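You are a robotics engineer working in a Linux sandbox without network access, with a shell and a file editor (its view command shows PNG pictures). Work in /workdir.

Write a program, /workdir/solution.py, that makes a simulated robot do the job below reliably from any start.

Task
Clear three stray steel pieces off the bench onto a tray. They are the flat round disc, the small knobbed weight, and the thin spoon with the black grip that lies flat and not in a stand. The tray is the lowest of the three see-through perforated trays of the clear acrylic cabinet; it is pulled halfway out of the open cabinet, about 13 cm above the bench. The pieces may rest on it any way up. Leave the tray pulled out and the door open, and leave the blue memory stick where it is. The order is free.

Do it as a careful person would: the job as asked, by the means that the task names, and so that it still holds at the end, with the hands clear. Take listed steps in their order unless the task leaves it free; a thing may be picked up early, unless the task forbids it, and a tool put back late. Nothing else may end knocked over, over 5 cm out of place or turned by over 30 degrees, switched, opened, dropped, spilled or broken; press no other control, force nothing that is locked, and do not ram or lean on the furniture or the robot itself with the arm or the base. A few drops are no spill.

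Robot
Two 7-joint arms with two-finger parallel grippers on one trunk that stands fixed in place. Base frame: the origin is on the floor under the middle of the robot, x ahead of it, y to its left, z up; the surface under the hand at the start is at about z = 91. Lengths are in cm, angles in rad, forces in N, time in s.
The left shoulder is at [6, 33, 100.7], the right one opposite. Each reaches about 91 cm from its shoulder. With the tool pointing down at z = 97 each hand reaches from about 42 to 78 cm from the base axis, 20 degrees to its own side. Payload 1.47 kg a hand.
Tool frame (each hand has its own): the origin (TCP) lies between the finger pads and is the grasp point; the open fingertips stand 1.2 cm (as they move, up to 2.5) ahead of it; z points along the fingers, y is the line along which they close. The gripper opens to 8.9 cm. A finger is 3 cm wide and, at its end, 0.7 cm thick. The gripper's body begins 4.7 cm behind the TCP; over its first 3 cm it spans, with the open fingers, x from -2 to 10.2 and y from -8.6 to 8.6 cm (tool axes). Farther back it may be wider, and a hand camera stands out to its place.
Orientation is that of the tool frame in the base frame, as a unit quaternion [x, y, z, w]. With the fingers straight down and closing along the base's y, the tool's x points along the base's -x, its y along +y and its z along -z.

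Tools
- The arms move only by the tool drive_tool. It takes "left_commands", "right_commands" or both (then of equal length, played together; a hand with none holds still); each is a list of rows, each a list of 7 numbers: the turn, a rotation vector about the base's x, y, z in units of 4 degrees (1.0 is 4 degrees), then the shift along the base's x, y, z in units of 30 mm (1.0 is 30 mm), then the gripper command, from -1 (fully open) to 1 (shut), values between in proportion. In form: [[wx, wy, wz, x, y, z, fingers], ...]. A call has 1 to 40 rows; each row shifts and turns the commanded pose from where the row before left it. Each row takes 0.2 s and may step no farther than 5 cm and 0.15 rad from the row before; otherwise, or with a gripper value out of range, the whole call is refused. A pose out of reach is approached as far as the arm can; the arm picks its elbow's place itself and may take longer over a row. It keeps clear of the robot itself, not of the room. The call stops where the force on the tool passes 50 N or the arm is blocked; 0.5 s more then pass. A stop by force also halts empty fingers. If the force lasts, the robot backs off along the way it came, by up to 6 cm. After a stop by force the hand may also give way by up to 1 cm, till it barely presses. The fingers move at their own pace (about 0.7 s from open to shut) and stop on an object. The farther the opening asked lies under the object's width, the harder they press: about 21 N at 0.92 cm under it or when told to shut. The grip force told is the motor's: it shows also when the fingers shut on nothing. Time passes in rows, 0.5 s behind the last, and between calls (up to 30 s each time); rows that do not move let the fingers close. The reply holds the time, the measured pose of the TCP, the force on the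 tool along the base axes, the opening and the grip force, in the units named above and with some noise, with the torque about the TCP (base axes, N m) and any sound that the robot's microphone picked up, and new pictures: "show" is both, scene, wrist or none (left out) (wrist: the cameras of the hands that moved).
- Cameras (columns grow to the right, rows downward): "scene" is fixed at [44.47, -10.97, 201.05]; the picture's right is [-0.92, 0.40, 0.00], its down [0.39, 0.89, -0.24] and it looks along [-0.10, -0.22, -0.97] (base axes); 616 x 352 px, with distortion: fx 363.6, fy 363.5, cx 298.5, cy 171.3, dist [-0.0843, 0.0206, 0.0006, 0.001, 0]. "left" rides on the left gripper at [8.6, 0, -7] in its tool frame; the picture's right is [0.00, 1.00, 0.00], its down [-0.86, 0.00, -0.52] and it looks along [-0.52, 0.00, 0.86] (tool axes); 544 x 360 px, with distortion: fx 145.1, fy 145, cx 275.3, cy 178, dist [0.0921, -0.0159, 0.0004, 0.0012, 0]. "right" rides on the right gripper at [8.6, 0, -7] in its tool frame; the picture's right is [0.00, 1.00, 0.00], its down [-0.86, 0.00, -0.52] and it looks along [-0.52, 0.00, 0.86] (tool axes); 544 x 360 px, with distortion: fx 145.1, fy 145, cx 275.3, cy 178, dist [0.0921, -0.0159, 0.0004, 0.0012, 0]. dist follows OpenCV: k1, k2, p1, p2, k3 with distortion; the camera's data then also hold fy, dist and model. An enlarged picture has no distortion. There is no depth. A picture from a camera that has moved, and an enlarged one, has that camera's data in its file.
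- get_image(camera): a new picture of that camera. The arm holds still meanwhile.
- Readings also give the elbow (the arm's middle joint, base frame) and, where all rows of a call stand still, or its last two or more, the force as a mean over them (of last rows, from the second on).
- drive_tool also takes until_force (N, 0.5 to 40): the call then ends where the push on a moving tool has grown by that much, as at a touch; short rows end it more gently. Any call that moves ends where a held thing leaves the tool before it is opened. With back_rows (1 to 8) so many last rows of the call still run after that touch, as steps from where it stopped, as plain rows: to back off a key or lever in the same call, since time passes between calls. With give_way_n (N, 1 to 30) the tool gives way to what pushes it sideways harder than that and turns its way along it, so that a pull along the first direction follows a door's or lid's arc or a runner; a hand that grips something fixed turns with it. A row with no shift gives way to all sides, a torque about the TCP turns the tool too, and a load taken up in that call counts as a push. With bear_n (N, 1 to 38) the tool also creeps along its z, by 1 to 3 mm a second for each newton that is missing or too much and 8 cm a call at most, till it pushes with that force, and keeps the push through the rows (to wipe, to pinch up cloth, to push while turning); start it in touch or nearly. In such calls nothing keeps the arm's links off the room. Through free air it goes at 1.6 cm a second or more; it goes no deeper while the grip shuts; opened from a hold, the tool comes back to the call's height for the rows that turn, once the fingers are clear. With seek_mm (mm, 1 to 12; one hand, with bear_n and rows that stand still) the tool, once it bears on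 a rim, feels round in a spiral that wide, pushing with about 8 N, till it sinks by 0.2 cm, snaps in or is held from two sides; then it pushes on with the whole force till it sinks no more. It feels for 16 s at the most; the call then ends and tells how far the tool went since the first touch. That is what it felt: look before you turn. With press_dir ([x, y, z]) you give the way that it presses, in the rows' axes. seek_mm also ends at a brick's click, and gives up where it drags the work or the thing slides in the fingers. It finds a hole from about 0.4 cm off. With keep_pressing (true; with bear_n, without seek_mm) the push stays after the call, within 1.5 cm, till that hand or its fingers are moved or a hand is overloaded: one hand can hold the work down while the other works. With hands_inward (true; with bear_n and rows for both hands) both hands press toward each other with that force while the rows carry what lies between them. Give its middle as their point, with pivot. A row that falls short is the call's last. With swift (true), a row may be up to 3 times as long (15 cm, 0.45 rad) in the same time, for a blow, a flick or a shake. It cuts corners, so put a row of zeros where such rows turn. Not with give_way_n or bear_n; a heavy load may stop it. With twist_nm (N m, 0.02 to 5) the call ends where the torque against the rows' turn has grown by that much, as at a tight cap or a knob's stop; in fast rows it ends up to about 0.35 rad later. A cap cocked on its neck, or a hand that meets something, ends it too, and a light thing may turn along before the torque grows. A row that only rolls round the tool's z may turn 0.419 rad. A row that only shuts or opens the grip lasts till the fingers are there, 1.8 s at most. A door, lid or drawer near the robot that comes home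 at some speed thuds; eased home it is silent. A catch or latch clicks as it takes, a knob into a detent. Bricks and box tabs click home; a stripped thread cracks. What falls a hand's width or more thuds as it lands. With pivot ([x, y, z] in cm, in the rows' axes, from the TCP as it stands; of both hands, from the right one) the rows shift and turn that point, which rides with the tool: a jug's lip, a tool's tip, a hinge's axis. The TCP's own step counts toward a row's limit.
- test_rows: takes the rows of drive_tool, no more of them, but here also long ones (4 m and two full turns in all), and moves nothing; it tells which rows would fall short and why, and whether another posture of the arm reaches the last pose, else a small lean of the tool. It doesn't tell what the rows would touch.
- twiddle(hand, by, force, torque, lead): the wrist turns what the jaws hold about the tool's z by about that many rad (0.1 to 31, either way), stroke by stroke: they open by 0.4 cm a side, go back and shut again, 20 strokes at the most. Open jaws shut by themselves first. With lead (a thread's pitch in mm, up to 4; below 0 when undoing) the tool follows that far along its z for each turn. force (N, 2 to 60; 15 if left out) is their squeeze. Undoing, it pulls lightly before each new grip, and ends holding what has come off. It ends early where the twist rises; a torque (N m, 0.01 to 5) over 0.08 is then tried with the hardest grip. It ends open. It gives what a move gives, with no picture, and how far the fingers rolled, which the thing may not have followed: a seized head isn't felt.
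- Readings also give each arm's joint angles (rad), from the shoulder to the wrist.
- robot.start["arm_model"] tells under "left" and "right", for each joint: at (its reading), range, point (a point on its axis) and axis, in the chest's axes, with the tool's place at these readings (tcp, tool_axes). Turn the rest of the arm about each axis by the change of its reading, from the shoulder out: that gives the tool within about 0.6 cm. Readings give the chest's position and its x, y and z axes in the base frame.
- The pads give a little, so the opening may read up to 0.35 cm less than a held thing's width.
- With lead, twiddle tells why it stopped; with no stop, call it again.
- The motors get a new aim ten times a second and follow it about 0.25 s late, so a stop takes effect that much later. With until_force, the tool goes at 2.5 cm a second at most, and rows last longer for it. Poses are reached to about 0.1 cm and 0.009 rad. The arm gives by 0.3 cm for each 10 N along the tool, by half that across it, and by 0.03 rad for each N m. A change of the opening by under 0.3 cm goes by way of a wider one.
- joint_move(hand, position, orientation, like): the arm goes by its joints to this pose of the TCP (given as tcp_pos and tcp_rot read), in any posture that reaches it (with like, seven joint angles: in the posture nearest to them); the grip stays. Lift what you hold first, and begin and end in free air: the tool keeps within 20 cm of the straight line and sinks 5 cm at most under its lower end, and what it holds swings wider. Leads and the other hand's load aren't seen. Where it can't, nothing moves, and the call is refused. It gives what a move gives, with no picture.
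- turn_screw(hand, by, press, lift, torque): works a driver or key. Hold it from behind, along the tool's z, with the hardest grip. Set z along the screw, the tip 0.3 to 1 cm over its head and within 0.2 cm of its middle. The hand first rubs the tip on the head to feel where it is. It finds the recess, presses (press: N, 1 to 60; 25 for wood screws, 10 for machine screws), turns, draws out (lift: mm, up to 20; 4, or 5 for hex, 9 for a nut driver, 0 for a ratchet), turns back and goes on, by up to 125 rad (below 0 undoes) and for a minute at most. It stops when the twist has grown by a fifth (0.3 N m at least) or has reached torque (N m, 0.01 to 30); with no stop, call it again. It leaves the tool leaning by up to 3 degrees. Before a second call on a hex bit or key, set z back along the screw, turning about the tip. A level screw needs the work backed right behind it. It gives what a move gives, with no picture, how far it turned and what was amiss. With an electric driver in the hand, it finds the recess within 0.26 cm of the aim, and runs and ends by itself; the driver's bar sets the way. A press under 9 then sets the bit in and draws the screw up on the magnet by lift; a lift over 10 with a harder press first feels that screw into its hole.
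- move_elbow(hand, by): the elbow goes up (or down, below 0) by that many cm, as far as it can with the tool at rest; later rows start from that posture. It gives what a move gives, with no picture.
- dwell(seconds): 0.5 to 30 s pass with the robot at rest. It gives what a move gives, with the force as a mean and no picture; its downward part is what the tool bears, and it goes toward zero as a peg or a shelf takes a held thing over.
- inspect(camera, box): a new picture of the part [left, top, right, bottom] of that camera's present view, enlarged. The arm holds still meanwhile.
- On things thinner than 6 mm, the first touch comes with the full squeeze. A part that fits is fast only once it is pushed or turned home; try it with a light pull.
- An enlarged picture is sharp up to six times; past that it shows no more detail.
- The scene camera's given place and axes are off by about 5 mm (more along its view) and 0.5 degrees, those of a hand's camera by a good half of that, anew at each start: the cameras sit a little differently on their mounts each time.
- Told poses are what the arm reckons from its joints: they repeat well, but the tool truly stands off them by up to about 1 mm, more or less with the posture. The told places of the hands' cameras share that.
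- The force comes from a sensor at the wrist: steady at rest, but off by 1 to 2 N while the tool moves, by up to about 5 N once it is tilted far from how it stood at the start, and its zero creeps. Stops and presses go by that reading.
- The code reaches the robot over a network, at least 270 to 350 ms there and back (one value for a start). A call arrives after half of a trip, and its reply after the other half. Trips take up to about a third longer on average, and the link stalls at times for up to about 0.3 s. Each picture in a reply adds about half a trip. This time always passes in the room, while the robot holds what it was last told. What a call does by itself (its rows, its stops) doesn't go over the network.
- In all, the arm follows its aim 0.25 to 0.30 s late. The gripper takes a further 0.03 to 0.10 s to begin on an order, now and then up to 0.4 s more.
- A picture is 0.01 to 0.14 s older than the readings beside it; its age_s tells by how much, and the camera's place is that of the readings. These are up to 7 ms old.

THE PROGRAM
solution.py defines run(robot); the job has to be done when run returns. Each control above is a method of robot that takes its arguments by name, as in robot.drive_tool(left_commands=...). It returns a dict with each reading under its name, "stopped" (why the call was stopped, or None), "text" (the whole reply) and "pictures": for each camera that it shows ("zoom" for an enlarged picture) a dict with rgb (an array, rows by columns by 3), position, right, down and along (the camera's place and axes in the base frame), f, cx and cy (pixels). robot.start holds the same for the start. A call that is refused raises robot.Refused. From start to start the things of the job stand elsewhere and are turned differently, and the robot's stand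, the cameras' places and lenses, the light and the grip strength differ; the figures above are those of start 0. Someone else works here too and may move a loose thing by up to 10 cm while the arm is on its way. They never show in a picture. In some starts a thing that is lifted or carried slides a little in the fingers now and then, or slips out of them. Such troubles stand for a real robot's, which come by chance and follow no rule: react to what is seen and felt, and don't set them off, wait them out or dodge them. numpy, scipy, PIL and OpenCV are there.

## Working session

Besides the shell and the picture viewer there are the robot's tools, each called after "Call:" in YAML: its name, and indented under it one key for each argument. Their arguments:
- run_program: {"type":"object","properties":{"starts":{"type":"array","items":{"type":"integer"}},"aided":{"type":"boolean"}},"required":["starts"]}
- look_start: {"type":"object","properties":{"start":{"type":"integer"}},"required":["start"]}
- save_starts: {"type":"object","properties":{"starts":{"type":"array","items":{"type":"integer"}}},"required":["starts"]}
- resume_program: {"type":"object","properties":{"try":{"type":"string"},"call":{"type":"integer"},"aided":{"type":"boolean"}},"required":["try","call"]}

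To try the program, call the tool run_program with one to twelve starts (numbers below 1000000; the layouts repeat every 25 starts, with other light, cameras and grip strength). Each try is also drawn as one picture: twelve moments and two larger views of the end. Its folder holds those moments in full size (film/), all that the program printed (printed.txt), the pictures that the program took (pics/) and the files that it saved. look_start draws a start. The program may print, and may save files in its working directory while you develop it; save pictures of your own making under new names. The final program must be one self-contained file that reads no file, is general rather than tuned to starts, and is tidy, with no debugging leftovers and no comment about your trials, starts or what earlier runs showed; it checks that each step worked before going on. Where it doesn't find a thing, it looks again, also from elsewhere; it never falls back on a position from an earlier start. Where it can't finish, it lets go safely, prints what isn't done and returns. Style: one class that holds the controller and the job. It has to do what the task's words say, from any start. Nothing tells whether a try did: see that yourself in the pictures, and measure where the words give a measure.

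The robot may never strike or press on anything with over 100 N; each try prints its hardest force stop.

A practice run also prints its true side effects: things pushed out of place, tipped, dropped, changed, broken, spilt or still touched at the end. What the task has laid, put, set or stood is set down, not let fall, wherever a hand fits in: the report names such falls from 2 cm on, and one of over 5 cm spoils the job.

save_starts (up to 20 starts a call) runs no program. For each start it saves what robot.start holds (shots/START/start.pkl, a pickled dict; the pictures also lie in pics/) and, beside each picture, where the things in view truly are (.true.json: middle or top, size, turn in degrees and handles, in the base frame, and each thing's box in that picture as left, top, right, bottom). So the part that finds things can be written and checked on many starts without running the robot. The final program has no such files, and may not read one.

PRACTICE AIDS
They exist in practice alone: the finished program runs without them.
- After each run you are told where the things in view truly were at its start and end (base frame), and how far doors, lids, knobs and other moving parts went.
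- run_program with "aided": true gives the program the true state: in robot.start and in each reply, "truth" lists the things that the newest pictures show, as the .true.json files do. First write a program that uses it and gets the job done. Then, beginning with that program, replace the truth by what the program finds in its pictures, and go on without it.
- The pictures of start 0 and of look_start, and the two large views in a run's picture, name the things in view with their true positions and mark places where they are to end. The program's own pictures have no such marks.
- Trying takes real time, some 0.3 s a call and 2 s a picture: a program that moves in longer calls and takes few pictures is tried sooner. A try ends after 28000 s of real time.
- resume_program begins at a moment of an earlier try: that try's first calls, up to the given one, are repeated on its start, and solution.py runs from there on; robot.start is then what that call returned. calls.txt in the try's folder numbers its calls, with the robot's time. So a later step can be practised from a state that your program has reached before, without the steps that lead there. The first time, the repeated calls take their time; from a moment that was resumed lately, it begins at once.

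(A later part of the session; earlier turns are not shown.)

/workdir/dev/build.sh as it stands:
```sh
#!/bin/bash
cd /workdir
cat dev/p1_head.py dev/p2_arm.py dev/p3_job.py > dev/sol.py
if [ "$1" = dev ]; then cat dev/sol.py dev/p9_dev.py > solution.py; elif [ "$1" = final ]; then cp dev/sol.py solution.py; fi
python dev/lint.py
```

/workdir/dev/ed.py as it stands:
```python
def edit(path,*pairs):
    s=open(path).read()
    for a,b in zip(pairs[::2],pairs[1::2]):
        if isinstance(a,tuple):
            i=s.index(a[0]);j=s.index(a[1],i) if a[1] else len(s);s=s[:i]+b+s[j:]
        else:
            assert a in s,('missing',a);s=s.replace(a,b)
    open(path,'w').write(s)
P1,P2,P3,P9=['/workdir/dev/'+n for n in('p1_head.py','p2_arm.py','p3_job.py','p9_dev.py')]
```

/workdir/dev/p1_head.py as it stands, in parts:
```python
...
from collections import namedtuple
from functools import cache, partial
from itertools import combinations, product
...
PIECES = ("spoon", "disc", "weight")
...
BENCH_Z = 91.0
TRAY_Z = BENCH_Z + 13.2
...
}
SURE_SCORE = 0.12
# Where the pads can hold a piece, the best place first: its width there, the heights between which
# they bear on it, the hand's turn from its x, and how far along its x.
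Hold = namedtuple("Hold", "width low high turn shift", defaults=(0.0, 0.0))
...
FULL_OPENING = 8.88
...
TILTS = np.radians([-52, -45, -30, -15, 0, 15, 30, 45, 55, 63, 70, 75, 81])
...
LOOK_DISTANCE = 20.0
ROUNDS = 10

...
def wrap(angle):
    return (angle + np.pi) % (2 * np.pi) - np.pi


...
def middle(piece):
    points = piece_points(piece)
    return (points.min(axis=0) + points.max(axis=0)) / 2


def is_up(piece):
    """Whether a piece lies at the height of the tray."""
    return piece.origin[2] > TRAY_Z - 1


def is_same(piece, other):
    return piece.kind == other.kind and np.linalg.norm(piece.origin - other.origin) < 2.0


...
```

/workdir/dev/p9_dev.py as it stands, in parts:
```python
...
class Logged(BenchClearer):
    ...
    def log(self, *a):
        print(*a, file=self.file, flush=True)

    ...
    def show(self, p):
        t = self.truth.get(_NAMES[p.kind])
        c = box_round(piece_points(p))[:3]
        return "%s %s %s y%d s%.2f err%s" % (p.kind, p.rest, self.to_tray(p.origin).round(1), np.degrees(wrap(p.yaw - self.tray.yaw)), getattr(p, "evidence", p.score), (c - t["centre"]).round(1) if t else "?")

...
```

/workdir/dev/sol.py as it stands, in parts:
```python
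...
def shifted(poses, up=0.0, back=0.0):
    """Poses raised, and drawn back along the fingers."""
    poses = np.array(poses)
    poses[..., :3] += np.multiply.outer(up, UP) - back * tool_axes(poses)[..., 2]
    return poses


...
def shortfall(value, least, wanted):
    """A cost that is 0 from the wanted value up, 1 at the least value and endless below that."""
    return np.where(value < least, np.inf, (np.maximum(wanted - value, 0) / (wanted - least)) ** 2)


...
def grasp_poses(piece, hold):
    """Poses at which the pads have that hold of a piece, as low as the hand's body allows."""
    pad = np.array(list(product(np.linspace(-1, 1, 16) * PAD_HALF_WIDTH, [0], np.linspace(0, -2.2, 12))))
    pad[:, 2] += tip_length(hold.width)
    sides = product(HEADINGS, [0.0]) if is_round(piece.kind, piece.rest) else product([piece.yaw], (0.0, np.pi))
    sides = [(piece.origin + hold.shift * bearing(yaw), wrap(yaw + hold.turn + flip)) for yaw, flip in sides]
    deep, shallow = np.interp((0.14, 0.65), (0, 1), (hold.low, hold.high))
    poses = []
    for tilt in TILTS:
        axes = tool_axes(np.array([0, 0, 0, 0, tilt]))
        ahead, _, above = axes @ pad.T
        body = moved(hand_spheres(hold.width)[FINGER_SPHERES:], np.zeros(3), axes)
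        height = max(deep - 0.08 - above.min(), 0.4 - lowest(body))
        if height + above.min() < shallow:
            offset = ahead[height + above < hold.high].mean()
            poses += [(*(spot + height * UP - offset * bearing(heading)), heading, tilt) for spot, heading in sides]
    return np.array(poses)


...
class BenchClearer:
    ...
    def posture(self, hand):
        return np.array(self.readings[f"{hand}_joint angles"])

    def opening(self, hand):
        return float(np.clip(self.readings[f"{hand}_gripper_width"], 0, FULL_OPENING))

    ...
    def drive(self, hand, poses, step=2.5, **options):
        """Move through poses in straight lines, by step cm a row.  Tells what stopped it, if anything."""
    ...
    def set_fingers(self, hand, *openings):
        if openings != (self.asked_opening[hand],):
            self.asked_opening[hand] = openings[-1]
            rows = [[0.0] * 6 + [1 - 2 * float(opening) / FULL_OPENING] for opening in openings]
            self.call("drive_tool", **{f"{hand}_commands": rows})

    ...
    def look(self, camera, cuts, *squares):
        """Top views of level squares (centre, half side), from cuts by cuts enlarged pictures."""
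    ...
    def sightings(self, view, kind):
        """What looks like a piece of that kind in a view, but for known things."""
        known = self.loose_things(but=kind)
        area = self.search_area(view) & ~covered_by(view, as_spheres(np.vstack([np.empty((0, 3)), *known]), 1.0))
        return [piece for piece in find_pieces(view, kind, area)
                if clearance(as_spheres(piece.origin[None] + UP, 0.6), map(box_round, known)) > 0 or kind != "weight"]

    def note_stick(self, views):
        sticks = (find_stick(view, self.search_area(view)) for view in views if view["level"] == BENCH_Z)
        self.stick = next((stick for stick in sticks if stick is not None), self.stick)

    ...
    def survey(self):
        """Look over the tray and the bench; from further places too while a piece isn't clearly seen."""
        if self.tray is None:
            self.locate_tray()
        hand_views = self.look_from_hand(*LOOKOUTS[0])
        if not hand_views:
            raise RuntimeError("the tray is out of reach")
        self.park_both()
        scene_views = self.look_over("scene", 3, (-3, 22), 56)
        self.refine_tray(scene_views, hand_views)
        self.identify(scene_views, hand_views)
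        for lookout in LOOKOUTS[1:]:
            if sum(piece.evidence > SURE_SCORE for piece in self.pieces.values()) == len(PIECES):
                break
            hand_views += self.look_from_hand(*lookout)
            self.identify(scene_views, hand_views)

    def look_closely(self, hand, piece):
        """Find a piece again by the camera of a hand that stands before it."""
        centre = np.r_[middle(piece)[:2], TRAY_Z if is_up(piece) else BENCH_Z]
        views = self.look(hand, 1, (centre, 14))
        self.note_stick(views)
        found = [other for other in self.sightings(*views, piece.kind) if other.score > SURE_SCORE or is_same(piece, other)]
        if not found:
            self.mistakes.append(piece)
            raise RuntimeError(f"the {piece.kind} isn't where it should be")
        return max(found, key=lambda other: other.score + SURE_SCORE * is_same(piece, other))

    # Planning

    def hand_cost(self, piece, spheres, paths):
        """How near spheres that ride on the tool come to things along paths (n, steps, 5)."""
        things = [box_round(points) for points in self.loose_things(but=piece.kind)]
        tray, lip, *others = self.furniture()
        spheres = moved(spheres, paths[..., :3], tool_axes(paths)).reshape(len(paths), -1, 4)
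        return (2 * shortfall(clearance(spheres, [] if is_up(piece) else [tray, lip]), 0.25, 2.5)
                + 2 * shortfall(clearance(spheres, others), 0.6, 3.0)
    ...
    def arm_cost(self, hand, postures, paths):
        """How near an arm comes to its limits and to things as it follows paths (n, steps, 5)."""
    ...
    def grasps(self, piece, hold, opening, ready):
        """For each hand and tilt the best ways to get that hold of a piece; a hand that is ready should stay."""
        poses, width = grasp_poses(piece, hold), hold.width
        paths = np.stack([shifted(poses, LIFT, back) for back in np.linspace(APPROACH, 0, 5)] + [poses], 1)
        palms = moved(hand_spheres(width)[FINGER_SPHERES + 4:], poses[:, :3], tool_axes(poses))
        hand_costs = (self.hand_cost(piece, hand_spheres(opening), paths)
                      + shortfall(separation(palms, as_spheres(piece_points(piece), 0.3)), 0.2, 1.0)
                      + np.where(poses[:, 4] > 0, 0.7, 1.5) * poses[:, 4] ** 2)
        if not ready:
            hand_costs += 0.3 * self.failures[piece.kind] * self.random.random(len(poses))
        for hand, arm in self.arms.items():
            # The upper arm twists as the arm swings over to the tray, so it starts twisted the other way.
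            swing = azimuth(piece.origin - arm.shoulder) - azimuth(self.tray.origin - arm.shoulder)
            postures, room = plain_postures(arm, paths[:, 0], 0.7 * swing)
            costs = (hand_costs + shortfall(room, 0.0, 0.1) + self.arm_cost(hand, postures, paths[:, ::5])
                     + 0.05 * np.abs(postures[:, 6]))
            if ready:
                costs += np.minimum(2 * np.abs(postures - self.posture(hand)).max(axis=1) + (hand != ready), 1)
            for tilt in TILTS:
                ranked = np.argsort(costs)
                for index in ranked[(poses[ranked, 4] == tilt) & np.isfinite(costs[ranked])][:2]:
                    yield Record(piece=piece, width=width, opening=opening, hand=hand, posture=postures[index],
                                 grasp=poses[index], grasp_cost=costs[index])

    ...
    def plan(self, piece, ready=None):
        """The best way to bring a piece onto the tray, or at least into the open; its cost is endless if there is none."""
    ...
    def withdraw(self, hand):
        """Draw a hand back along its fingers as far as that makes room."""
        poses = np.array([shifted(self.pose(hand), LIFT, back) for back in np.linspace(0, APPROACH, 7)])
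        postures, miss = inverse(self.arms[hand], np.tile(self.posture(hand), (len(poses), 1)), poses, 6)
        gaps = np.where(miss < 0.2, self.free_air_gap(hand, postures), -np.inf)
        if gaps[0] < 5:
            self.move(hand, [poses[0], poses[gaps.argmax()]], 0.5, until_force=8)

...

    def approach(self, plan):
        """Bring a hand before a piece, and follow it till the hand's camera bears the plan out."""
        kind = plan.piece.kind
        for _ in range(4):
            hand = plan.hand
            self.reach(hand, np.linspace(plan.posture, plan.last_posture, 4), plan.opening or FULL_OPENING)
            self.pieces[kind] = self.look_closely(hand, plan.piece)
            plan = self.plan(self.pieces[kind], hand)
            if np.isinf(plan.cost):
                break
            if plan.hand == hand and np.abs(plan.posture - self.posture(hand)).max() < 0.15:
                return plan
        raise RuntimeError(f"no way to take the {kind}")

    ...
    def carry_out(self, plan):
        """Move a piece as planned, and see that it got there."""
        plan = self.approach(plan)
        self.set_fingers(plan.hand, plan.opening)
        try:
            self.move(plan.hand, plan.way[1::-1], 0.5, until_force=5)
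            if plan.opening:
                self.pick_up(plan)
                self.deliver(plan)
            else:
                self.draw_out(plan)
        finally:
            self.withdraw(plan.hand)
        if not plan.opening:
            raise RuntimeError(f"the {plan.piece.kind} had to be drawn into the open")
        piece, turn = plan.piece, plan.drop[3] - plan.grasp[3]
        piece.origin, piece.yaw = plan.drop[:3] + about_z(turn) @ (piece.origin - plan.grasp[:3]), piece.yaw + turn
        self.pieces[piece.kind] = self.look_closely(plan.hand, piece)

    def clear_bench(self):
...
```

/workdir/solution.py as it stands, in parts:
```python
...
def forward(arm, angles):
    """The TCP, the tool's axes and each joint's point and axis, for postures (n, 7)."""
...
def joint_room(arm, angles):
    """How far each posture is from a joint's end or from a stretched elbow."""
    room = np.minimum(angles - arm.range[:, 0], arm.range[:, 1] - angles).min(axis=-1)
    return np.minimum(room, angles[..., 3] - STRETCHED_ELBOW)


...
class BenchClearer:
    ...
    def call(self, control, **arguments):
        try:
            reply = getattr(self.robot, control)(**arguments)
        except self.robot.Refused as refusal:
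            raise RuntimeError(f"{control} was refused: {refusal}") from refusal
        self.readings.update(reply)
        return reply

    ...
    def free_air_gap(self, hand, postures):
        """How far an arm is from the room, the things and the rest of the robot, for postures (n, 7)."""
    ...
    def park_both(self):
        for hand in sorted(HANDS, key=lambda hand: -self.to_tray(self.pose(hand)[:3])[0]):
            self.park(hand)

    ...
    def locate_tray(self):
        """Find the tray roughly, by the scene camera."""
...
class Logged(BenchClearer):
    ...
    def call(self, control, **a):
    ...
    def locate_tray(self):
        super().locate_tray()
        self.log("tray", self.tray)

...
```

View /tmp/a.png

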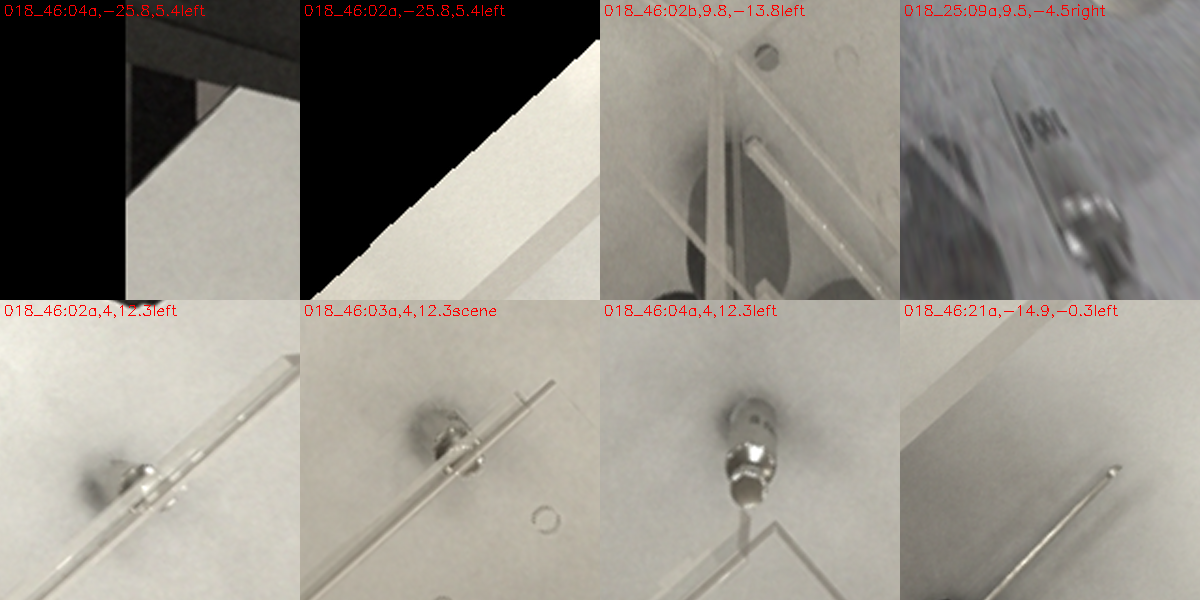

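```bash
cd /workdir/dev && python - <<'E'
from ed import *
edit(P1,'ROUNDS = 10','ROUNDS = 14','SURE_SCORE = 0.12\n','SURE_SCORE = 0.12\nSURE_SCORE_ON_TRAY = 0.3\n')
edit(P3,
('            if sum(piece.evidence > SURE','            hand_views += '),
'''            sure = [piece.evidence > (SURE_SCORE_ON_TRAY if is_up(piece) else SURE_SCORE)
                    for piece in self.pieces.values()]
            if sum(sure) == len(PIECES):
                break
''',
('    def look_closely','    # Planning'),
'''    def finds_again(self, hand, piece):
        """Whether the camera of a hand that stands before a piece finds it there; if so, notes just where."""
        centre = np.r_[middle(piece)[:2], TRAY_Z if is_up(piece) else BENCH_Z]
        views = self.look(hand, 1, (centre, 14))
        self.note_stick(views)
        found = [other for other in self.sightings(*views, piece.kind)
                 if other.score > SURE_SCORE or is_same(piece, other)]
        if found:
            self.pieces[piece.kind] = max(found, key=lambda other: other.score + SURE_SCORE * is_same(piece, other))
        return bool(found)

''',
('            costs = (hand_costs + shortfall(room','            for tilt in TILTS'),
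'''            offsets = paths[:, 0] - self.pose(hand)
            at_hand = ((np.linalg.norm(offsets[:, :3], axis=1) < 3) & (np.abs(wrap(offsets[:, 3:])).max(axis=1) < 0.15)
                       & (hand == ready))
            postures[at_hand] = self.posture(hand)
            costs = (hand_costs + shortfall(room, 0.0, 0.1) + self.arm_cost(hand, postures, paths[:, ::5])
                     + 0.05 * np.abs(postures[:, 6]) + (~at_hand if ready else 0))
''',
'grasp=poses[index], grasp_cost=costs[index])','at_hand=at_hand[index], grasp=poses[index], grasp_cost=costs[index])',
'''            self.pieces[kind] = self.look_closely(hand, plan.piece)
''','''            if not self.finds_again(hand, plan.piece):
                self.mistakes.append(plan.piece)
                raise RuntimeError(f"the {kind} isn't where it seemed to be")
''',
'if plan.hand == hand and np.abs(plan.posture - self.posture(hand)).max() < 0.15:','if plan.at_hand:',
'''        self.pieces[piece.kind] = self.look_closely(plan.hand, piece)
''','''        if not self.finds_again(plan.hand, piece):
            del self.pieces[piece.kind]
            raise RuntimeError(f"the hand's camera doesn't make out the {piece.kind} on the tray")
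''',
'''        finally:
            self.withdraw(plan.hand)''','''        finally:
            if plan.opening and self.asked_opening[plan.hand] == 0 and self.opening(plan.hand) > 0.15:
                self.let_go(plan)
            self.withdraw(plan.hand)''',
'''    def approach(self, plan):''','''    def let_go(self, plan):
        """Lower whatever is still in the fingers onto what is under it, and open them."""
        pose = self.pose(plan.hand)
        with suppress(RuntimeError):
            self.drive(plan.hand, [shifted(pose, BENCH_Z - pose[2])], 0.3, until_force=3)
        self.set_fingers(plan.hand, max(plan.opening, min(self.opening(plan.hand) + 1, FULL_OPENING)))

    def approach(self, plan):''')
edit(P1,'from functools import','from contextlib import suppress\nfrom functools import')
edit(P9,('    def look_closely','    def approach'),'''    def finds_again(self, hand, piece):
        ok = super().finds_again(hand, piece)
        if ok:
            self.log("close", self.show(self.pieces[piece.kind]))
        return ok

''')
E
./build.sh dev
```

```text
long lines 4
```

Call:
run_program:
  starts: [101,102,103,104,105,107,108,110,111,112,113,114]

```text
start 101: the program ran to its end; ended at 273 s after 141 calls; force stops 0; side effects: none; picture: runs/019_start101/film.png
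truly, at the start (base frame, cm): powder spoon middle [58.0, 2.0, 92.4], turned 91.0 degrees; lower acrylic shelf top [87.2, -3.4, 104.2], turned -94.0 degrees; steel sample disc middle [49.9, 16.6, 91.4], turned 96.0 degrees; steel check weight middle [68.4, 0.9, 93.0], turned -132.0 degrees; acrylic cabinet door middle [65.5, -23.9, 116.3], turned to 100.0 degrees (shut 0.0, open 100.0)
truly, at the end (base frame, cm): powder spoon middle [79.9, 7.8, 105.6], turned -174.0 degrees; lower acrylic shelf top [87.2, -3.4, 104.2], turned -94.0 degrees; steel sample disc middle [79.9, 0.4, 104.6], turned 62.0 degrees; steel check weight middle [74.8, -6.4, 105.3], turned -139.0 degrees; acrylic cabinet door middle [65.5, -23.9, 116.3], turned to 100.0 degrees (shut 0.0, open 100.0)
truly, parts that move: acrylic cabinet door turns from 0 (shut) to 100 (open) degrees: 100 at the start, 100 to 100 on the way, 100 at the end; lower acrylic tray slides from 0 (shut) to 170 (open) mm: 170 at the start, 170 to 170 on the way, 170 at the end; middle acrylic tray slides from 0 (shut) to 170 (open) mm: 0 at the start, 0 to 0 on the way, 0 at the end; top acrylic tray slides from 0 (shut) to 170 (open) mm: 0 at the start, 0 to 0 on the way, 0 at the end; balance power key slides from 0 (shut) to 2 (open) mm: -0 at the start, -0 to -0 on the way, -0 at the end; green water tap turns from 0 (shut) to 180 (open) degrees: 0 at the start, 0 to 0 on the way, 0 at the end
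Looking again: stopped in row 17 (left hand): the held thing left the tool; the commanded pose is now the measured one
All three pieces are on the tray.

start 102: the program ran to its end; ended at 305 s after 149 calls; force stops 0; side effects: none; picture: runs/019_start102/film.png
truly, at the start (base frame, cm): powder spoon middle [53.0, -3.0, 92.4], turned 91.0 degrees; lower acrylic shelf top [82.2, -8.4, 104.2], turned -94.0 degrees; steel sample disc middle [50.7, 10.0, 91.4], turned 53.0 degrees; steel check weight middle [66.4, 2.9, 93.0], turned 102.0 degrees; acrylic cabinet door middle [60.5, -28.9, 116.3], turned to 100.0 degrees (shut 0.0, open 100.0); blue memory stick middle [68.0, 22.8, 91.5], turned -90.0 degrees
truly, at the end (base frame, cm): powder spoon middle [74.8, 2.5, 105.6], turned -173.0 degrees; lower acrylic shelf top [82.2, -8.4, 104.2], turned -94.0 degrees; steel sample disc middle [70.7, -4.5, 104.6], turned 3.0 degrees; steel check weight middle [70.1, -12.0, 106.2], turned 99.0 degrees; acrylic cabinet door middle [60.5, -28.9, 116.3], turned to 100.0 degrees (shut 0.0, open 100.0)
truly, parts that move: acrylic cabinet door turns from 0 (shut) to 100 (open) degrees: 100 at the start, 100 to 100 on the way, 100 at the end; lower acrylic tray slides from 0 (shut) to 170 (open) mm: 170 at the start, 170 to 170 on the way, 170 at the end; top acrylic tray slides from 0 (shut) to 170 (open) mm: 0 at the start, 0 to 0 on the way, 0 at the end; middle acrylic tray slides from 0 (shut) to 170 (open) mm: 0 at the start, 0 to 0 on the way, 0 at the end; green water tap turns from 0 (shut) to 180 (open) degrees: 0 at the start, 0 to 0 on the way, 0 at the end
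Looking again: the fingers missed the disc
All three pieces are on the tray.

start 103: the program ran to its end; ended at 253 s after 130 calls; force stops 0; side effects: none; picture: runs/019_start103/film.png
truly, at the start (base frame, cm): powder spoon middle [35.3, -46.7, 92.4], turned 46.0 degrees; lower acrylic shelf top [52.2, -71.2, 104.2], turned -139.0 degrees; steel sample disc middle [73.3, -23.9, 91.4], turned -179.0 degrees; steel check weight middle [62.2, -47.1, 93.0], turned 1.0 degrees; acrylic cabinet door middle [22.3, -70.3, 116.3], turned to 100.0 degrees (shut 0.0, open 100.0)
truly, at the end (base frame, cm): powder spoon middle [57.5, -57.3, 105.6], turned -51.0 degrees; lower acrylic shelf top [52.2, -71.2, 104.2], turned -139.0 degrees; steel sample disc middle [49.9, -60.0, 104.6], turned 148.0 degrees; steel check weight middle [41.1, -65.0, 106.2], turned 26.0 degrees
truly, parts that move: acrylic cabinet door turns from 0 (shut) to 100 (open) degrees: 100 at the start, 100 to 100 on the way, 100 at the end; lower acrylic tray slides from 0 (shut) to 170 (open) mm: 170 at the start, 170 to 170 on the way, 170 at the end; top acrylic tray slides from 0 (shut) to 170 (open) mm: 0 at the start, 0 to 0 on the way, 0 at the end; middle acrylic tray slides from 0 (shut) to 170 (open) mm: 0 at the start, 0 to 0 on the way, 0 at the end; balance power key slides from 0 (shut) to 2 (open) mm: -0 at the start, -0 to -0 on the way, -0 at the end; balance tare key slides from 0 (shut) to 2 (open) mm: -0 at the start, -0 to -0 on the way, -0 at the end; balance calibrate key slides from 0 (shut) to 2 (open) mm: -0 at the start, -0 to -0 on the way, -0 at the end; balance print key slides from 0 (shut) to 2 (open) mm: -0 at the start, -0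 to -0 on the way, -0 at the end
Looking again: the right arm took another posture
All three pieces are on the tray.

start 104: the program ran to its end; ended at 200 s after 105 calls; force stops 0; side effects: none; picture: runs/019_start104/film.png
truly, at the start (base frame, cm): powder spoon middle [58.0, 2.0, 92.4], turned 91.0 degrees; lower acrylic shelf top [87.2, -3.4, 104.2], turned -94.0 degrees; steel sample disc middle [58.0, 26.6, 91.4], turned -139.0 degrees; steel check weight middle [68.8, 4.8, 93.0], turned -73.0 degrees; acrylic cabinet door middle [65.5, -23.9, 116.3], turned to 100.0 degrees (shut 0.0, open 100.0)
truly, at the end (base frame, cm): powder spoon middle [79.8, 7.8, 105.6], turned -173.0 degrees; lower acrylic shelf top [87.2, -3.4, 104.2], turned -94.0 degrees; steel sample disc middle [77.8, 0.5, 104.6], turned -142.0 degrees; steel check weight middle [77.4, -7.0, 106.2], turned -77.0 degrees; acrylic cabinet door middle [65.5, -23.9, 116.3], turned to 100.0 degrees (shut 0.0, open 100.0)
truly, parts that move: acrylic cabinet door turns from 0 (shut) to 100 (open) degrees: 100 at the start, 100 to 100 on the way, 100 at the end; lower acrylic tray slides from 0 (shut) to 170 (open) mm: 170 at the start, 170 to 170 on the way, 170 at the end; middle acrylic tray slides from 0 (shut) to 170 (open) mm: 0 at the start, 0 to 0 on the way, 0 at the end; top acrylic tray slides from 0 (shut) to 170 (open) mm: 0 at the start, 0 to 0 on the way, 0 at the end; green water tap turns from 0 (shut) to 180 (open) degrees: 0 at the start, 0 to 0 on the way, 0 at the end; balance power key slides from 0 (shut) to 2 (open) mm: -0 at the start, -0 to -0 on the way, -0 at the end; balance tare key slides from 0 (shut) to 2 (open) mm: -0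 at the start, -0 to -0 on the way, -0 at the end
All three pieces are on the tray.

start 105: the program ran to its end; ended at 281 s after 137 calls; force stops 0; side effects: none; picture: runs/019_start105/film.png
truly, at the start (base frame, cm): powder spoon middle [58.0, 2.0, 92.4], turned 91.0 degrees; lower acrylic shelf top [87.2, -3.4, 104.2], turned -94.0 degrees; steel sample disc middle [64.7, 36.1, 91.4], turned -148.0 degrees; steel check weight middle [53.2, 25.8, 93.0], turned 111.0 degrees; acrylic cabinet door middle [65.5, -23.9, 116.3], turned to 100.0 degrees (shut 0.0, open 100.0)
truly, at the end (base frame, cm): powder spoon middle [79.8, 7.6, 105.6], turned -173.0 degrees; lower acrylic shelf top [87.2, -3.4, 104.2], turned -94.0 degrees; steel sample disc middle [75.6, -2.1, 104.6], turned -108.0 degrees; steel check weight middle [77.2, -7.2, 106.2], turned 77.0 degrees; acrylic cabinet door middle [65.5, -23.9, 116.3], turned to 100.0 degrees (shut 0.0, open 100.0)
truly, parts that move: acrylic cabinet door turns from 0 (shut) to 100 (open) degrees: 100 at the start, 100 to 100 on the way, 100 at the end; lower acrylic tray slides from 0 (shut) to 170 (open) mm: 170 at the start, 170 to 170 on the way, 170 at the end; middle acrylic tray slides from 0 (shut) to 170 (open) mm: 0 at the start, 0 to 0 on the way, 0 at the end; top acrylic tray slides from 0 (shut) to 170 (open) mm: 0 at the start, 0 to 0 on the way, 0 at the end; green water tap turns from 0 (shut) to 180 (open) degrees: 0 at the start, 0 to 0 on the way, 0 at the end; balance power key slides from 0 (shut) to 2 (open) mm: -0 at the start, -0 to -0 on the way, -0 at the end; balance tare key slides from 0 (shut) to 2 (open) mm: -0 at the start, -0 to -0 on the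 way, -0 at the end; balance calibrate key slides from 0 (shut) to 2 (open) mm: -0 at the start, -0 to -0 on the way, -0 at the end
Looking again: the fingers missed the disc
All three pieces are on the tray.

start 107: the program ran to its end; ended at 212 s after 105 calls; force stops 0; side effects: none; picture: runs/019_start107/film.png
truly, at the start (base frame, cm): powder spoon middle [58.0, 2.0, 92.4], turned 91.0 degrees; lower acrylic shelf top [87.2, -3.4, 104.2], turned -94.0 degrees; steel sample disc middle [65.6, 32.1, 91.4], turned 156.0 degrees; steel check weight middle [49.6, 31.7, 93.0], turned 13.0 degrees; acrylic cabinet door middle [65.5, -23.9, 116.3], turned to 100.0 degrees (shut 0.0, open 100.0)
truly, at the end (base frame, cm): powder spoon middle [79.8, 7.6, 105.6], turned -173.0 degrees; lower acrylic shelf top [87.2, -3.4, 104.2], turned -94.0 degrees; steel sample disc middle [77.7, 0.4, 104.6], turned 107.0 degrees; steel check weight middle [77.0, -7.1, 106.2], turned 25.0 degrees; acrylic cabinet door middle [65.5, -23.9, 116.3], turned to 100.0 degrees (shut 0.0, open 100.0)
truly, parts that move: acrylic cabinet door turns from 0 (shut) to 100 (open) degrees: 100 at the start, 100 to 100 on the way, 100 at the end; lower acrylic tray slides from 0 (shut) to 170 (open) mm: 170 at the start, 170 to 170 on the way, 170 at the end; middle acrylic tray slides from 0 (shut) to 170 (open) mm: 0 at the start, 0 to 0 on the way, 0 at the end; top acrylic tray slides from 0 (shut) to 170 (open) mm: 0 at the start, 0 to 0 on the way, 0 at the end; balance power key slides from 0 (shut) to 2 (open) mm: -0 at the start, -0 to -0 on the way, -0 at the end; green water tap turns from 0 (shut) to 180 (open) degrees: 0 at the start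, 0 to 0 on the way, 0 at the end; balance tare key slides from 0 (shut) to 2 (open) mm: -0 at the start, -0 to -0 on the way, -0 at the end; balance front door slides from 0 (shut) to 160 (open) mm: 0 at the start, 0 to 0 on the way, 0 at the end
All three pieces are on the tray.

start 108: the program ran to its end; ended at 206 s after 105 calls; force stops 0; side effects: none; picture: runs/019_start108/film.png
truly, at the start (base frame, cm): powder spoon middle [53.0, -3.0, 92.4], turned 91.0 degrees; lower acrylic shelf top [82.2, -8.4, 104.2], turned -94.0 degrees; steel sample disc middle [61.2, 13.4, 91.4], turned 106.0 degrees; steel check weight middle [44.3, 23.0, 93.0], turned -4.0 degrees; acrylic cabinet door middle [60.5, -28.9, 116.3], turned to 100.0 degrees (shut 0.0, open 100.0)
truly, at the end (base frame, cm): powder spoon middle [74.9, 2.6, 105.6], turned -173.0 degrees; lower acrylic shelf top [82.2, -8.4, 104.2], turned -94.0 degrees; steel sample disc middle [70.8, -4.5, 104.6], turned 57.0 degrees; steel check weight middle [72.3, -12.1, 106.2], turned 22.0 degrees; acrylic cabinet door middle [60.5, -28.9, 116.3], turned to 100.0 degrees (shut 0.0, open 100.0)
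truly, parts that move: acrylic cabinet door turns from 0 (shut) to 100 (open) degrees: 100 at the start, 100 to 100 on the way, 100 at the end; lower acrylic tray slides from 0 (shut) to 170 (open) mm: 170 at the start, 170 to 170 on the way, 170 at the end; top acrylic tray slides from 0 (shut) to 170 (open) mm: 0 at the start, 0 to 0 on the way, 0 at the end; middle acrylic tray slides from 0 (shut) to 170 (open) mm: 0 at the start, 0 to 0 on the way, 0 at the end; balance power key slides from 0 (shut) to 2 (open) mm: -0 at the start, -0 to -0 on the way, -0 at the end; green water tap turns from 0 (shut) to 180 (open) degrees: 0 at the start, 0 to 0 on the way, 0 at the end
All three pieces are on the tray.

start 110: the program ran to its end; ended at 247 s after 125 calls; force stops 0; side effects: none; picture: runs/019_start110/film.png
truly, at the start (base frame, cm): powder spoon middle [33.0, -18.0, 92.4], turned 91.0 degrees; lower acrylic shelf top [62.2, -23.4, 104.2], turned -94.0 degrees; steel sample disc middle [51.5, 0.0, 91.4], turned 112.0 degrees; steel check weight middle [22.8, 16.5, 93.0], turned -128.0 degrees; acrylic cabinet door middle [40.5, -43.9, 116.3], turned to 100.0 degrees (shut 0.0, open 100.0); blue memory stick middle [48.0, 7.8, 91.5], turned -90.0 degrees; lower acrylic tray middle [61.4, -23.4, 103.9], slid to 17.0 (shut 0.0, open 17.0)
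truly, at the end (base frame, cm): powder spoon middle [55.3, -11.2, 105.6], turned 176.0 degrees; lower acrylic shelf top [62.2, -23.4, 104.2], turned -94.0 degrees; steel sample disc middle [52.6, -20.0, 104.6], turned 107.0 degrees; steel check weight middle [52.3, -27.0, 106.2], turned -24.0 degrees; acrylic cabinet door middle [40.5, -43.9, 116.3], turned to 100.0 degrees (shut 0.0, open 100.0); balance front door middle [54.2, 57.0, 109.9], slid to 0.0 (shut 0.0, open 16.0); balance power key middle [57.7, 39.5, 95.9], slid to -0.0 (shut 0.0, open 0.2); glass funnel middle [63.7, 57.8, 118.2], turned -90.0 degrees; black funnel holder middle [63.7, 57.8, 122.7], turned -90.0 degrees
truly, parts that move: acrylic cabinet door turns from 0 (shut) to 100 (open) degrees: 100 at the start, 100 to 100 on the way, 100 at the end; lower acrylic tray slides from 0 (shut) to 170 (open) mm: 170 at the start, 170 to 170 on the way, 170 at the end; balance power key slides from 0 (shut) to 2 (open) mm: -0 at the start, -0 to -0 on the way, -0 at the end; balance front door slides from 0 (shut) to 160 (open) mm: 0 at the start, 0 to 0 on the way, 0 at the end; balance tare key slides from 0 (shut) to 2 (open) mm: -0 at the start, -0 to -0 on the way, -0 at the end; balance calibrate key slides from 0 (shut) to 2 (open) mm: -0 at the start, -0 to -0 on the way, -0 at the end; top acrylic tray slides from 0 (shut) to 170 (open) mm: 0 at the start, 0 to 0 on the way, 0 at the end; middle acrylic tray slides from 0 (shut) to 170 (open) mm: 0 at the start, 0 to 0 on the way, 0 at the end
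Looking again: the disc isn't in the fingers
All three pieces are on the tray.

start 111: the program ran to its end; ended at 459 s after 205 calls; force stops 0; side effects: none; picture: runs/019_start111/film.png
truly, at the start (base frame, cm): powder spoon middle [43.0, -18.0, 92.4], turned 91.0 degrees; lower acrylic shelf top [72.2, -23.4, 104.2], turned -94.0 degrees; steel sample disc middle [60.0, -2.8, 91.4], turned -168.0 degrees; steel check weight middle [49.6, -2.2, 93.0], turned 41.0 degrees; acrylic cabinet door middle [50.5, -43.9, 116.3], turned to 100.0 degrees (shut 0.0, open 100.0); blue memory stick middle [58.0, 7.8, 91.5], turned -90.0 degrees
truly, at the end (base frame, cm): powder spoon middle [61.2, -14.3, 105.6], turned 54.0 degrees; lower acrylic shelf top [72.3, -23.4, 104.2], turned -94.0 degrees; steel sample disc middle [67.4, -20.0, 104.6], turned -137.0 degrees; steel check weight middle [60.2, -26.9, 106.2], turned -59.0 degrees
truly, parts that move: acrylic cabinet door turns from 0 (shut) to 100 (open) degrees: 100 at the start, 100 to 100 on the way, 100 at the end; balance front door slides from 0 (shut) to 160 (open) mm: 0 at the start, 0 to 0 on the way, 0 at the end; balance power key slides from 0 (shut) to 2 (open) mm: -0 at the start, -0 to -0 on the way, -0 at the end; lower acrylic tray slides from 0 (shut) to 170 (open) mm: 170 at the start, 169.8 to 170 on the way, 169.8 at the end; top acrylic tray slides from 0 (shut) to 170 (open) mm: 0 at the start, 0 to 0 on the way, 0 at the end; middle acrylic tray slides from 0 (shut) to 170 (open) mm: 0 at the start, 0 to 0 on the way, 0 at the end; weighing pan slides from 0 (shut) to 3 (open) mm: 0 at the start, 0 to 0 on the way, 0 at the end; balance far door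 slides from 0 (shut) to 160 (open) mm: 0 at the start, 0 to 0 on the way, 0 at the end
Looking again: stopped in row 21 (right hand): the held thing left the tool; the commanded pose is now the measured one
Looking again: the fingers missed the disc
Looking again: the right arm took another posture
All three pieces are on the tray.

start 112: the program ran to its end; ended at 212 s after 108 calls; force stops 0; side effects: none; picture: runs/019_start112/film.png
truly, at the start (base frame, cm): powder spoon middle [53.0, -8.0, 92.4], turned 91.0 degrees; lower acrylic shelf top [82.2, -13.4, 104.2], turned -94.0 degrees; steel sample disc middle [46.3, 36.1, 91.4], turned -8.0 degrees; steel check weight middle [59.5, 19.6, 93.0], turned -101.0 degrees; acrylic cabinet door middle [60.5, -33.9, 116.3], turned to 100.0 degrees (shut 0.0, open 100.0)
truly, at the end (base frame, cm): powder spoon middle [74.9, -2.3, 105.6], turned -173.0 degrees; lower acrylic shelf top [82.2, -13.4, 104.2], turned -94.0 degrees; steel sample disc middle [74.5, -9.2, 104.6], turned -13.0 degrees; steel check weight middle [70.1, -16.8, 106.2], turned 166.0 degrees; acrylic cabinet door middle [60.5, -33.9, 116.3], turned to 100.0 degrees (shut 0.0, open 100.0)
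truly, parts that move: acrylic cabinet door turns from 0 (shut) to 100 (open) degrees: 100 at the start, 100 to 100 on the way, 100 at the end; lower acrylic tray slides from 0 (shut) to 170 (open) mm: 170 at the start, 170 to 170 on the way, 170 at the end; middle acrylic tray slides from 0 (shut) to 170 (open) mm: 0 at the start, 0 to 0 on the way, 0 at the end; top acrylic tray slides from 0 (shut) to 170 (open) mm: 0 at the start, 0 to 0 on the way, 0 at the end; balance power key slides from 0 (shut) to 2 (open) mm: -0 at the start, -0 to -0 on the way, -0 at the end; balance tare key slides from 0 (shut) to 2 (open) mm: -0 at the start, -0 to -0 on the way, -0 at the end; balance calibrate key slides from 0 (shut) to 2 (open) mm: -0 at the start, -0 to -0 on the way, -0 at the end; balance print key slides from 0 (shut) to 2 (open) mm: -0 at the start, -0 to -0 on the way, -0 at the end
All three pieces are on the tray.

start 113: the program ran to its end; ended at 211 s after 103 calls; force stops 0; side effects: none; picture: runs/019_start113/film.png
truly, at the start (base frame, cm): powder spoon middle [58.0, -8.0, 92.4], turned 91.0 degrees; lower acrylic shelf top [87.2, -13.4, 104.2], turned -94.0 degrees; steel sample disc middle [59.2, 21.8, 91.4], turned -88.0 degrees; steel check weight middle [49.5, -2.5, 93.0], turned 146.0 degrees; acrylic cabinet door middle [65.5, -33.9, 116.3], turned to 100.0 degrees (shut 0.0, open 100.0)
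truly, at the end (base frame, cm): powder spoon middle [80.0, -0.9, 105.6], turned 177.0 degrees; lower acrylic shelf top [87.2, -13.4, 104.2], turned -94.0 degrees; steel sample disc middle [77.8, -7.2, 104.6], turned -152.0 degrees; steel check weight middle [75.1, -16.8, 106.2], turned 98.0 degrees; acrylic cabinet door middle [65.5, -33.9, 116.3], turned to 100.0 degrees (shut 0.0, open 100.0)
truly, parts that move: acrylic cabinet door turns from 0 (shut) to 100 (open) degrees: 100 at the start, 100 to 100 on the way, 100 at the end; lower acrylic tray slides from 0 (shut) to 170 (open) mm: 170 at the start, 170 to 170 on the way, 170 at the end; top acrylic tray slides from 0 (shut) to 170 (open) mm: 0 at the start, 0 to 0 on the way, 0 at the end; middle acrylic tray slides from 0 (shut) to 170 (open) mm: 0 at the start, 0 to 0 on the way, 0 at the end; balance power key slides from 0 (shut) to 2 (open) mm: -0 at the start, -0 to -0 on the way, -0 at the end; balance tare key slides from 0 (shut) to 2 (open) mm: -0 at the start, -0 to -0 on the way, -0 at the end; balance calibrate key slides from 0 (shut) to 2 (open) mm: -0 at the start, -0 to -0 on the way, -0 at the end
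All three pieces are on the tray.

start 114: the program ran to its end; ended at 220 s after 106 calls; force stops 0; side effects: none; picture: runs/019_start114/film.png
truly, at the start (base frame, cm): powder spoon middle [43.0, -18.0, 92.4], turned 91.0 degrees; lower acrylic shelf top [72.2, -23.4, 104.2], turned -94.0 degrees; steel sample disc middle [67.7, 1.0, 91.4], turned 4.0 degrees; steel check weight middle [54.3, -19.9, 93.0], turned 91.0 degrees; blue memory stick middle [58.0, 7.8, 91.5], turned -90.0 degrees; acrylic cabinet door middle [50.5, -43.9, 116.3], turned to 100.0 degrees (shut 0.0, open 100.0)
truly, at the end (base frame, cm): powder spoon middle [64.7, -12.3, 105.6], turned -173.0 degrees; lower acrylic shelf top [72.2, -23.4, 104.2], turned -94.0 degrees; steel sample disc middle [64.7, -19.6, 104.6], turned -14.0 degrees; steel check weight middle [62.3, -27.2, 106.2], turned 88.0 degrees; acrylic cabinet door middle [50.5, -43.9, 116.3], turned to 100.0 degrees (shut 0.0, open 100.0)
truly, parts that move: acrylic cabinet door turns from 0 (shut) to 100 (open) degrees: 100 at the start, 100 to 100 on the way, 100 at the end; balance front door slides from 0 (shut) to 160 (open) mm: 0 at the start, 0 to 0 on the way, 0 at the end; balance power key slides from 0 (shut) to 2 (open) mm: -0 at the start, -0 to -0 on the way, -0 at the end; lower acrylic tray slides from 0 (shut) to 170 (open) mm: 170 at the start, 170 to 170 on the way, 170 at the end; top acrylic tray slides from 0 (shut) to 170 (open) mm: 0 at the start, 0 to 0 on the way, 0 at the end; middle acrylic tray slides from 0 (shut) to 170 (open) mm: 0 at the start, 0 to 0 on the way, 0 at the end; green water tap turns from 0 (shut) to 180 (open) degrees: 0 at the start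, 0 to 0 on the way, 0 at the end; balance tare key slides from 0 (shut) to 2 (open) mm: -0 at the start, -0 to -0 on the way, -0 at the end
All three pieces are on the tray.
```

```bash
cd /workdir && cp solution.py dev/solution_019.py; grep joint runs/019_start103/calls.txt | head -2 | cut -c1-400; grep -h -B1 "another posture" runs/019*/log.txt | cut -c1-140; grep -B6 "isn't in the fingers" runs/019_start110/log.txt | cut -c1-170
```

```text
11 14.6 s joint_move
12 16.4 s joint_move
    #110 t234.3 joint r 0  [ 40.64 -32.35 135.17  -1.07   0.9 ] F [0.3, -0.1, -0.4] w 4.37 dq0.77  
TROUBLE the right arm took another posture
    #59 t116.2 drive l 3  [51.29  0.6  93.68 -1.04  0.79] F [0.5, 0.9, -0.1] w 4.92   
    #60 t121.3 drive l 21 8 [ 48.05   6.15 100.64  -1.05   0.79] F [0.0, 0.3, -1.5] w 4.85   
    #61 t123.0 drive l 4  [ 48.64   2.68 100.66  -1.05   0.78] F [1.0, 0.3, -1.6] w 4.85   
    #62 t126.8 drive l 15  [ 52.59 -19.24 109.87  -1.12   0.78] F [0.4, 0.5, -1.1] w 4.85   
    #63 t130.2 drive l 22 2.5 [ 52.67 -19.17 107.76  -1.12   0.78] F [0.4, 0.6, 0.0] w 0.0  stopped in row 13 (left hand): the held thing left the tool; the commanded pos
    #64 t135.3 drive l 21 8 [ 49.77 -13.43 114.92  -1.12   0.78] F [0.6, 0.3, -0.4] w 0.0   
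TROUBLE the disc isn't in the fingers
```

View /workdir/runs/019_start111/film.png

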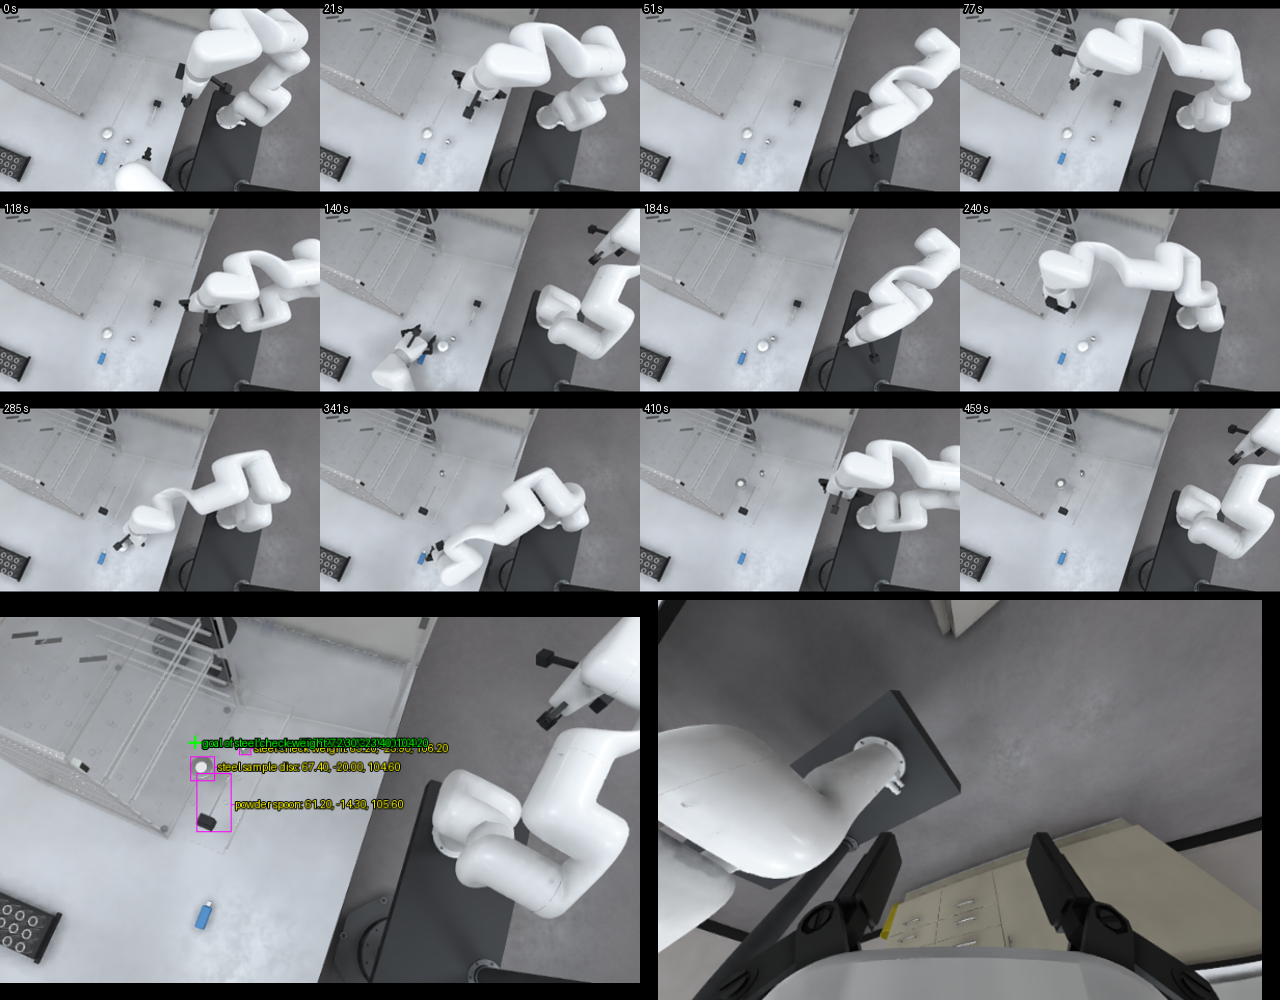

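```bash
cd /workdir && python - <<'E'
import re,glob
R=[]
for f in glob.glob('runs/01[2-9]*/log.txt'):
    T=open(f.replace('log','texts')).read()
    for m in re.finditer(r'#(\d+) \S+ joint (\w).*dq([\d.]+)',open(f).read()):
        if float(m[3])>0.19:
            t=T[T.index(('\n%s t:'%m[1])) if '\n%s t:'%m[1] in T else 0:];h={'l':'left','r':'right'}[m[2]]
            R.append((float(m[3]),f[5:-8],h[0],re.search(h+r'_joint angles: (.*)',t)[1]))
for r in sorted(set(R),reverse=True)[:16]: print(*r)
print(len(R))
E
grep -h " joint " runs/01[2-9]*/log.txt | wc -l
```

```text
0.77 019_start103 r [1.161, -0.733, -0.199, 1.916, -1.223, 1.778, 2.0]
0.7 019_start111 r [-0.887, -1.068, -0.297, 2.0, 1.14, 2.206, -1.562]
0.51 012_start10 r [0.84, -0.841, 0.131, 1.239, -0.929, 1.871, 0.314]
0.45 014_start9 r [0.871, -1.1, 0.08, 1.95, 0.503, 1.834, 1.993]
0.38 013_start19 l [0.342, -0.017, 0.396, 2.131, -1.337, 0.559, 1.703]
0.38 013_start19 l [0.339, -0.012, 0.403, 2.128, -1.347, 0.56, 1.714]
0.29 013_start19 l [0.443, -0.003, 0.305, 2.115, -1.34, 0.574, 1.709]
0.28 013_start19 l [0.447, -0.003, 0.302, 2.115, -1.337, 0.576, 1.709]
0.27 013_start19 l [0.454, -0.007, 0.291, 2.121, -1.337, 0.571, 1.707]
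0.27 013_start19 l [0.45, -0.012, 0.291, 2.126, -1.339, 0.567, 1.71]
0.26 014_start15 l [0.054, 0.052, 0.154, 2.213, -1.955, 0.456, 2.211]
0.25 013_start19 l [0.087, 0.033, 0.143, 1.744, -0.236, 1.564, 0.988]
0.24 019_start111 r [0.534, 0.012, -0.234, 1.377, -0.117, 1.426, 0.36]
0.23 018_start34 l [0.599, -0.058, -0.199, 1.272, -0.239, 1.761, 1.133]
0.22 013_start11 r [0.48, 0.002, -0.215, 1.391, -0.113, 1.421, 0.339]
0.21 013_start19 l [0.211, -0.047, 0.223, 1.854, -0.668, 0.927, 0.876]
23
1620
```

```bash
cd /workdir && dev/build.sh dev && cat >> solution.py <<'E'


def run(robot):
    job = Logged(robot)
    job.locate_tray()
    job.park_both()
    hand = "right"
    arm = job.arms[hand]
    base = job.posture(hand)
    for k in range(22):
        while True:
            q = job.random.normal(base, 0.45)
            now = job.posture(hand)
            if np.abs(q - now).max() < 0.95 and joint_room(arm, q) > 0.1 and job.free_air_gap(hand, np.linspace(now, q, 8)).min() > 6:
                break
        there = forward(arm, q)
        try:
            job.call("joint_move", hand=hand, position=there.tcp[0].tolist(), like=q.tolist(), orientation=Rotation.from_matrix(there.tool[0]).as_quat().tolist())
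        except RuntimeError as e:
            job.log("Q refused")
            continue
        job.log("Q", q, job.posture(hand) - q, "%.1f" % np.linalg.norm(forward(arm, job.posture(hand)).points[0, 3] - there.points[0, 3]))
E
```

```text
long lines 4
```

Call:
run_program:
  starts: [20]
  aided: true

```text
start 20: the program ran to its end; ended at 63 s after 36 calls; force stops 0; side effects: none; picture: runs/020_start20/film.png
truly, at the start (base frame, cm): powder spoon middle [58.0, -3.0, 92.4], turned 91.0 degrees; lower acrylic shelf top [87.2, -8.4, 104.2], turned -94.0 degrees; steel sample disc middle [47.8, 22.0, 91.4], turned -57.0 degrees; steel check weight middle [72.6, 13.8, 93.0], turned -84.0 degrees; acrylic cabinet door middle [65.5, -28.9, 116.3], turned to 100.0 degrees (shut 0.0, open 100.0)
truly, at the end (base frame, cm): powder spoon middle [58.0, -3.0, 92.4], turned 91.0 degrees; lower acrylic shelf top [87.2, -8.4, 104.2], turned -94.0 degrees; steel sample disc middle [47.8, 22.0, 91.4], turned -57.0 degrees; steel check weight middle [72.6, 13.8, 93.0], turned -84.0 degrees
truly, parts that move: acrylic cabinet door turns from 0 (shut) to 100 (open) degrees: 100 at the start, 100 to 100 on the way, 100 at the end
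```

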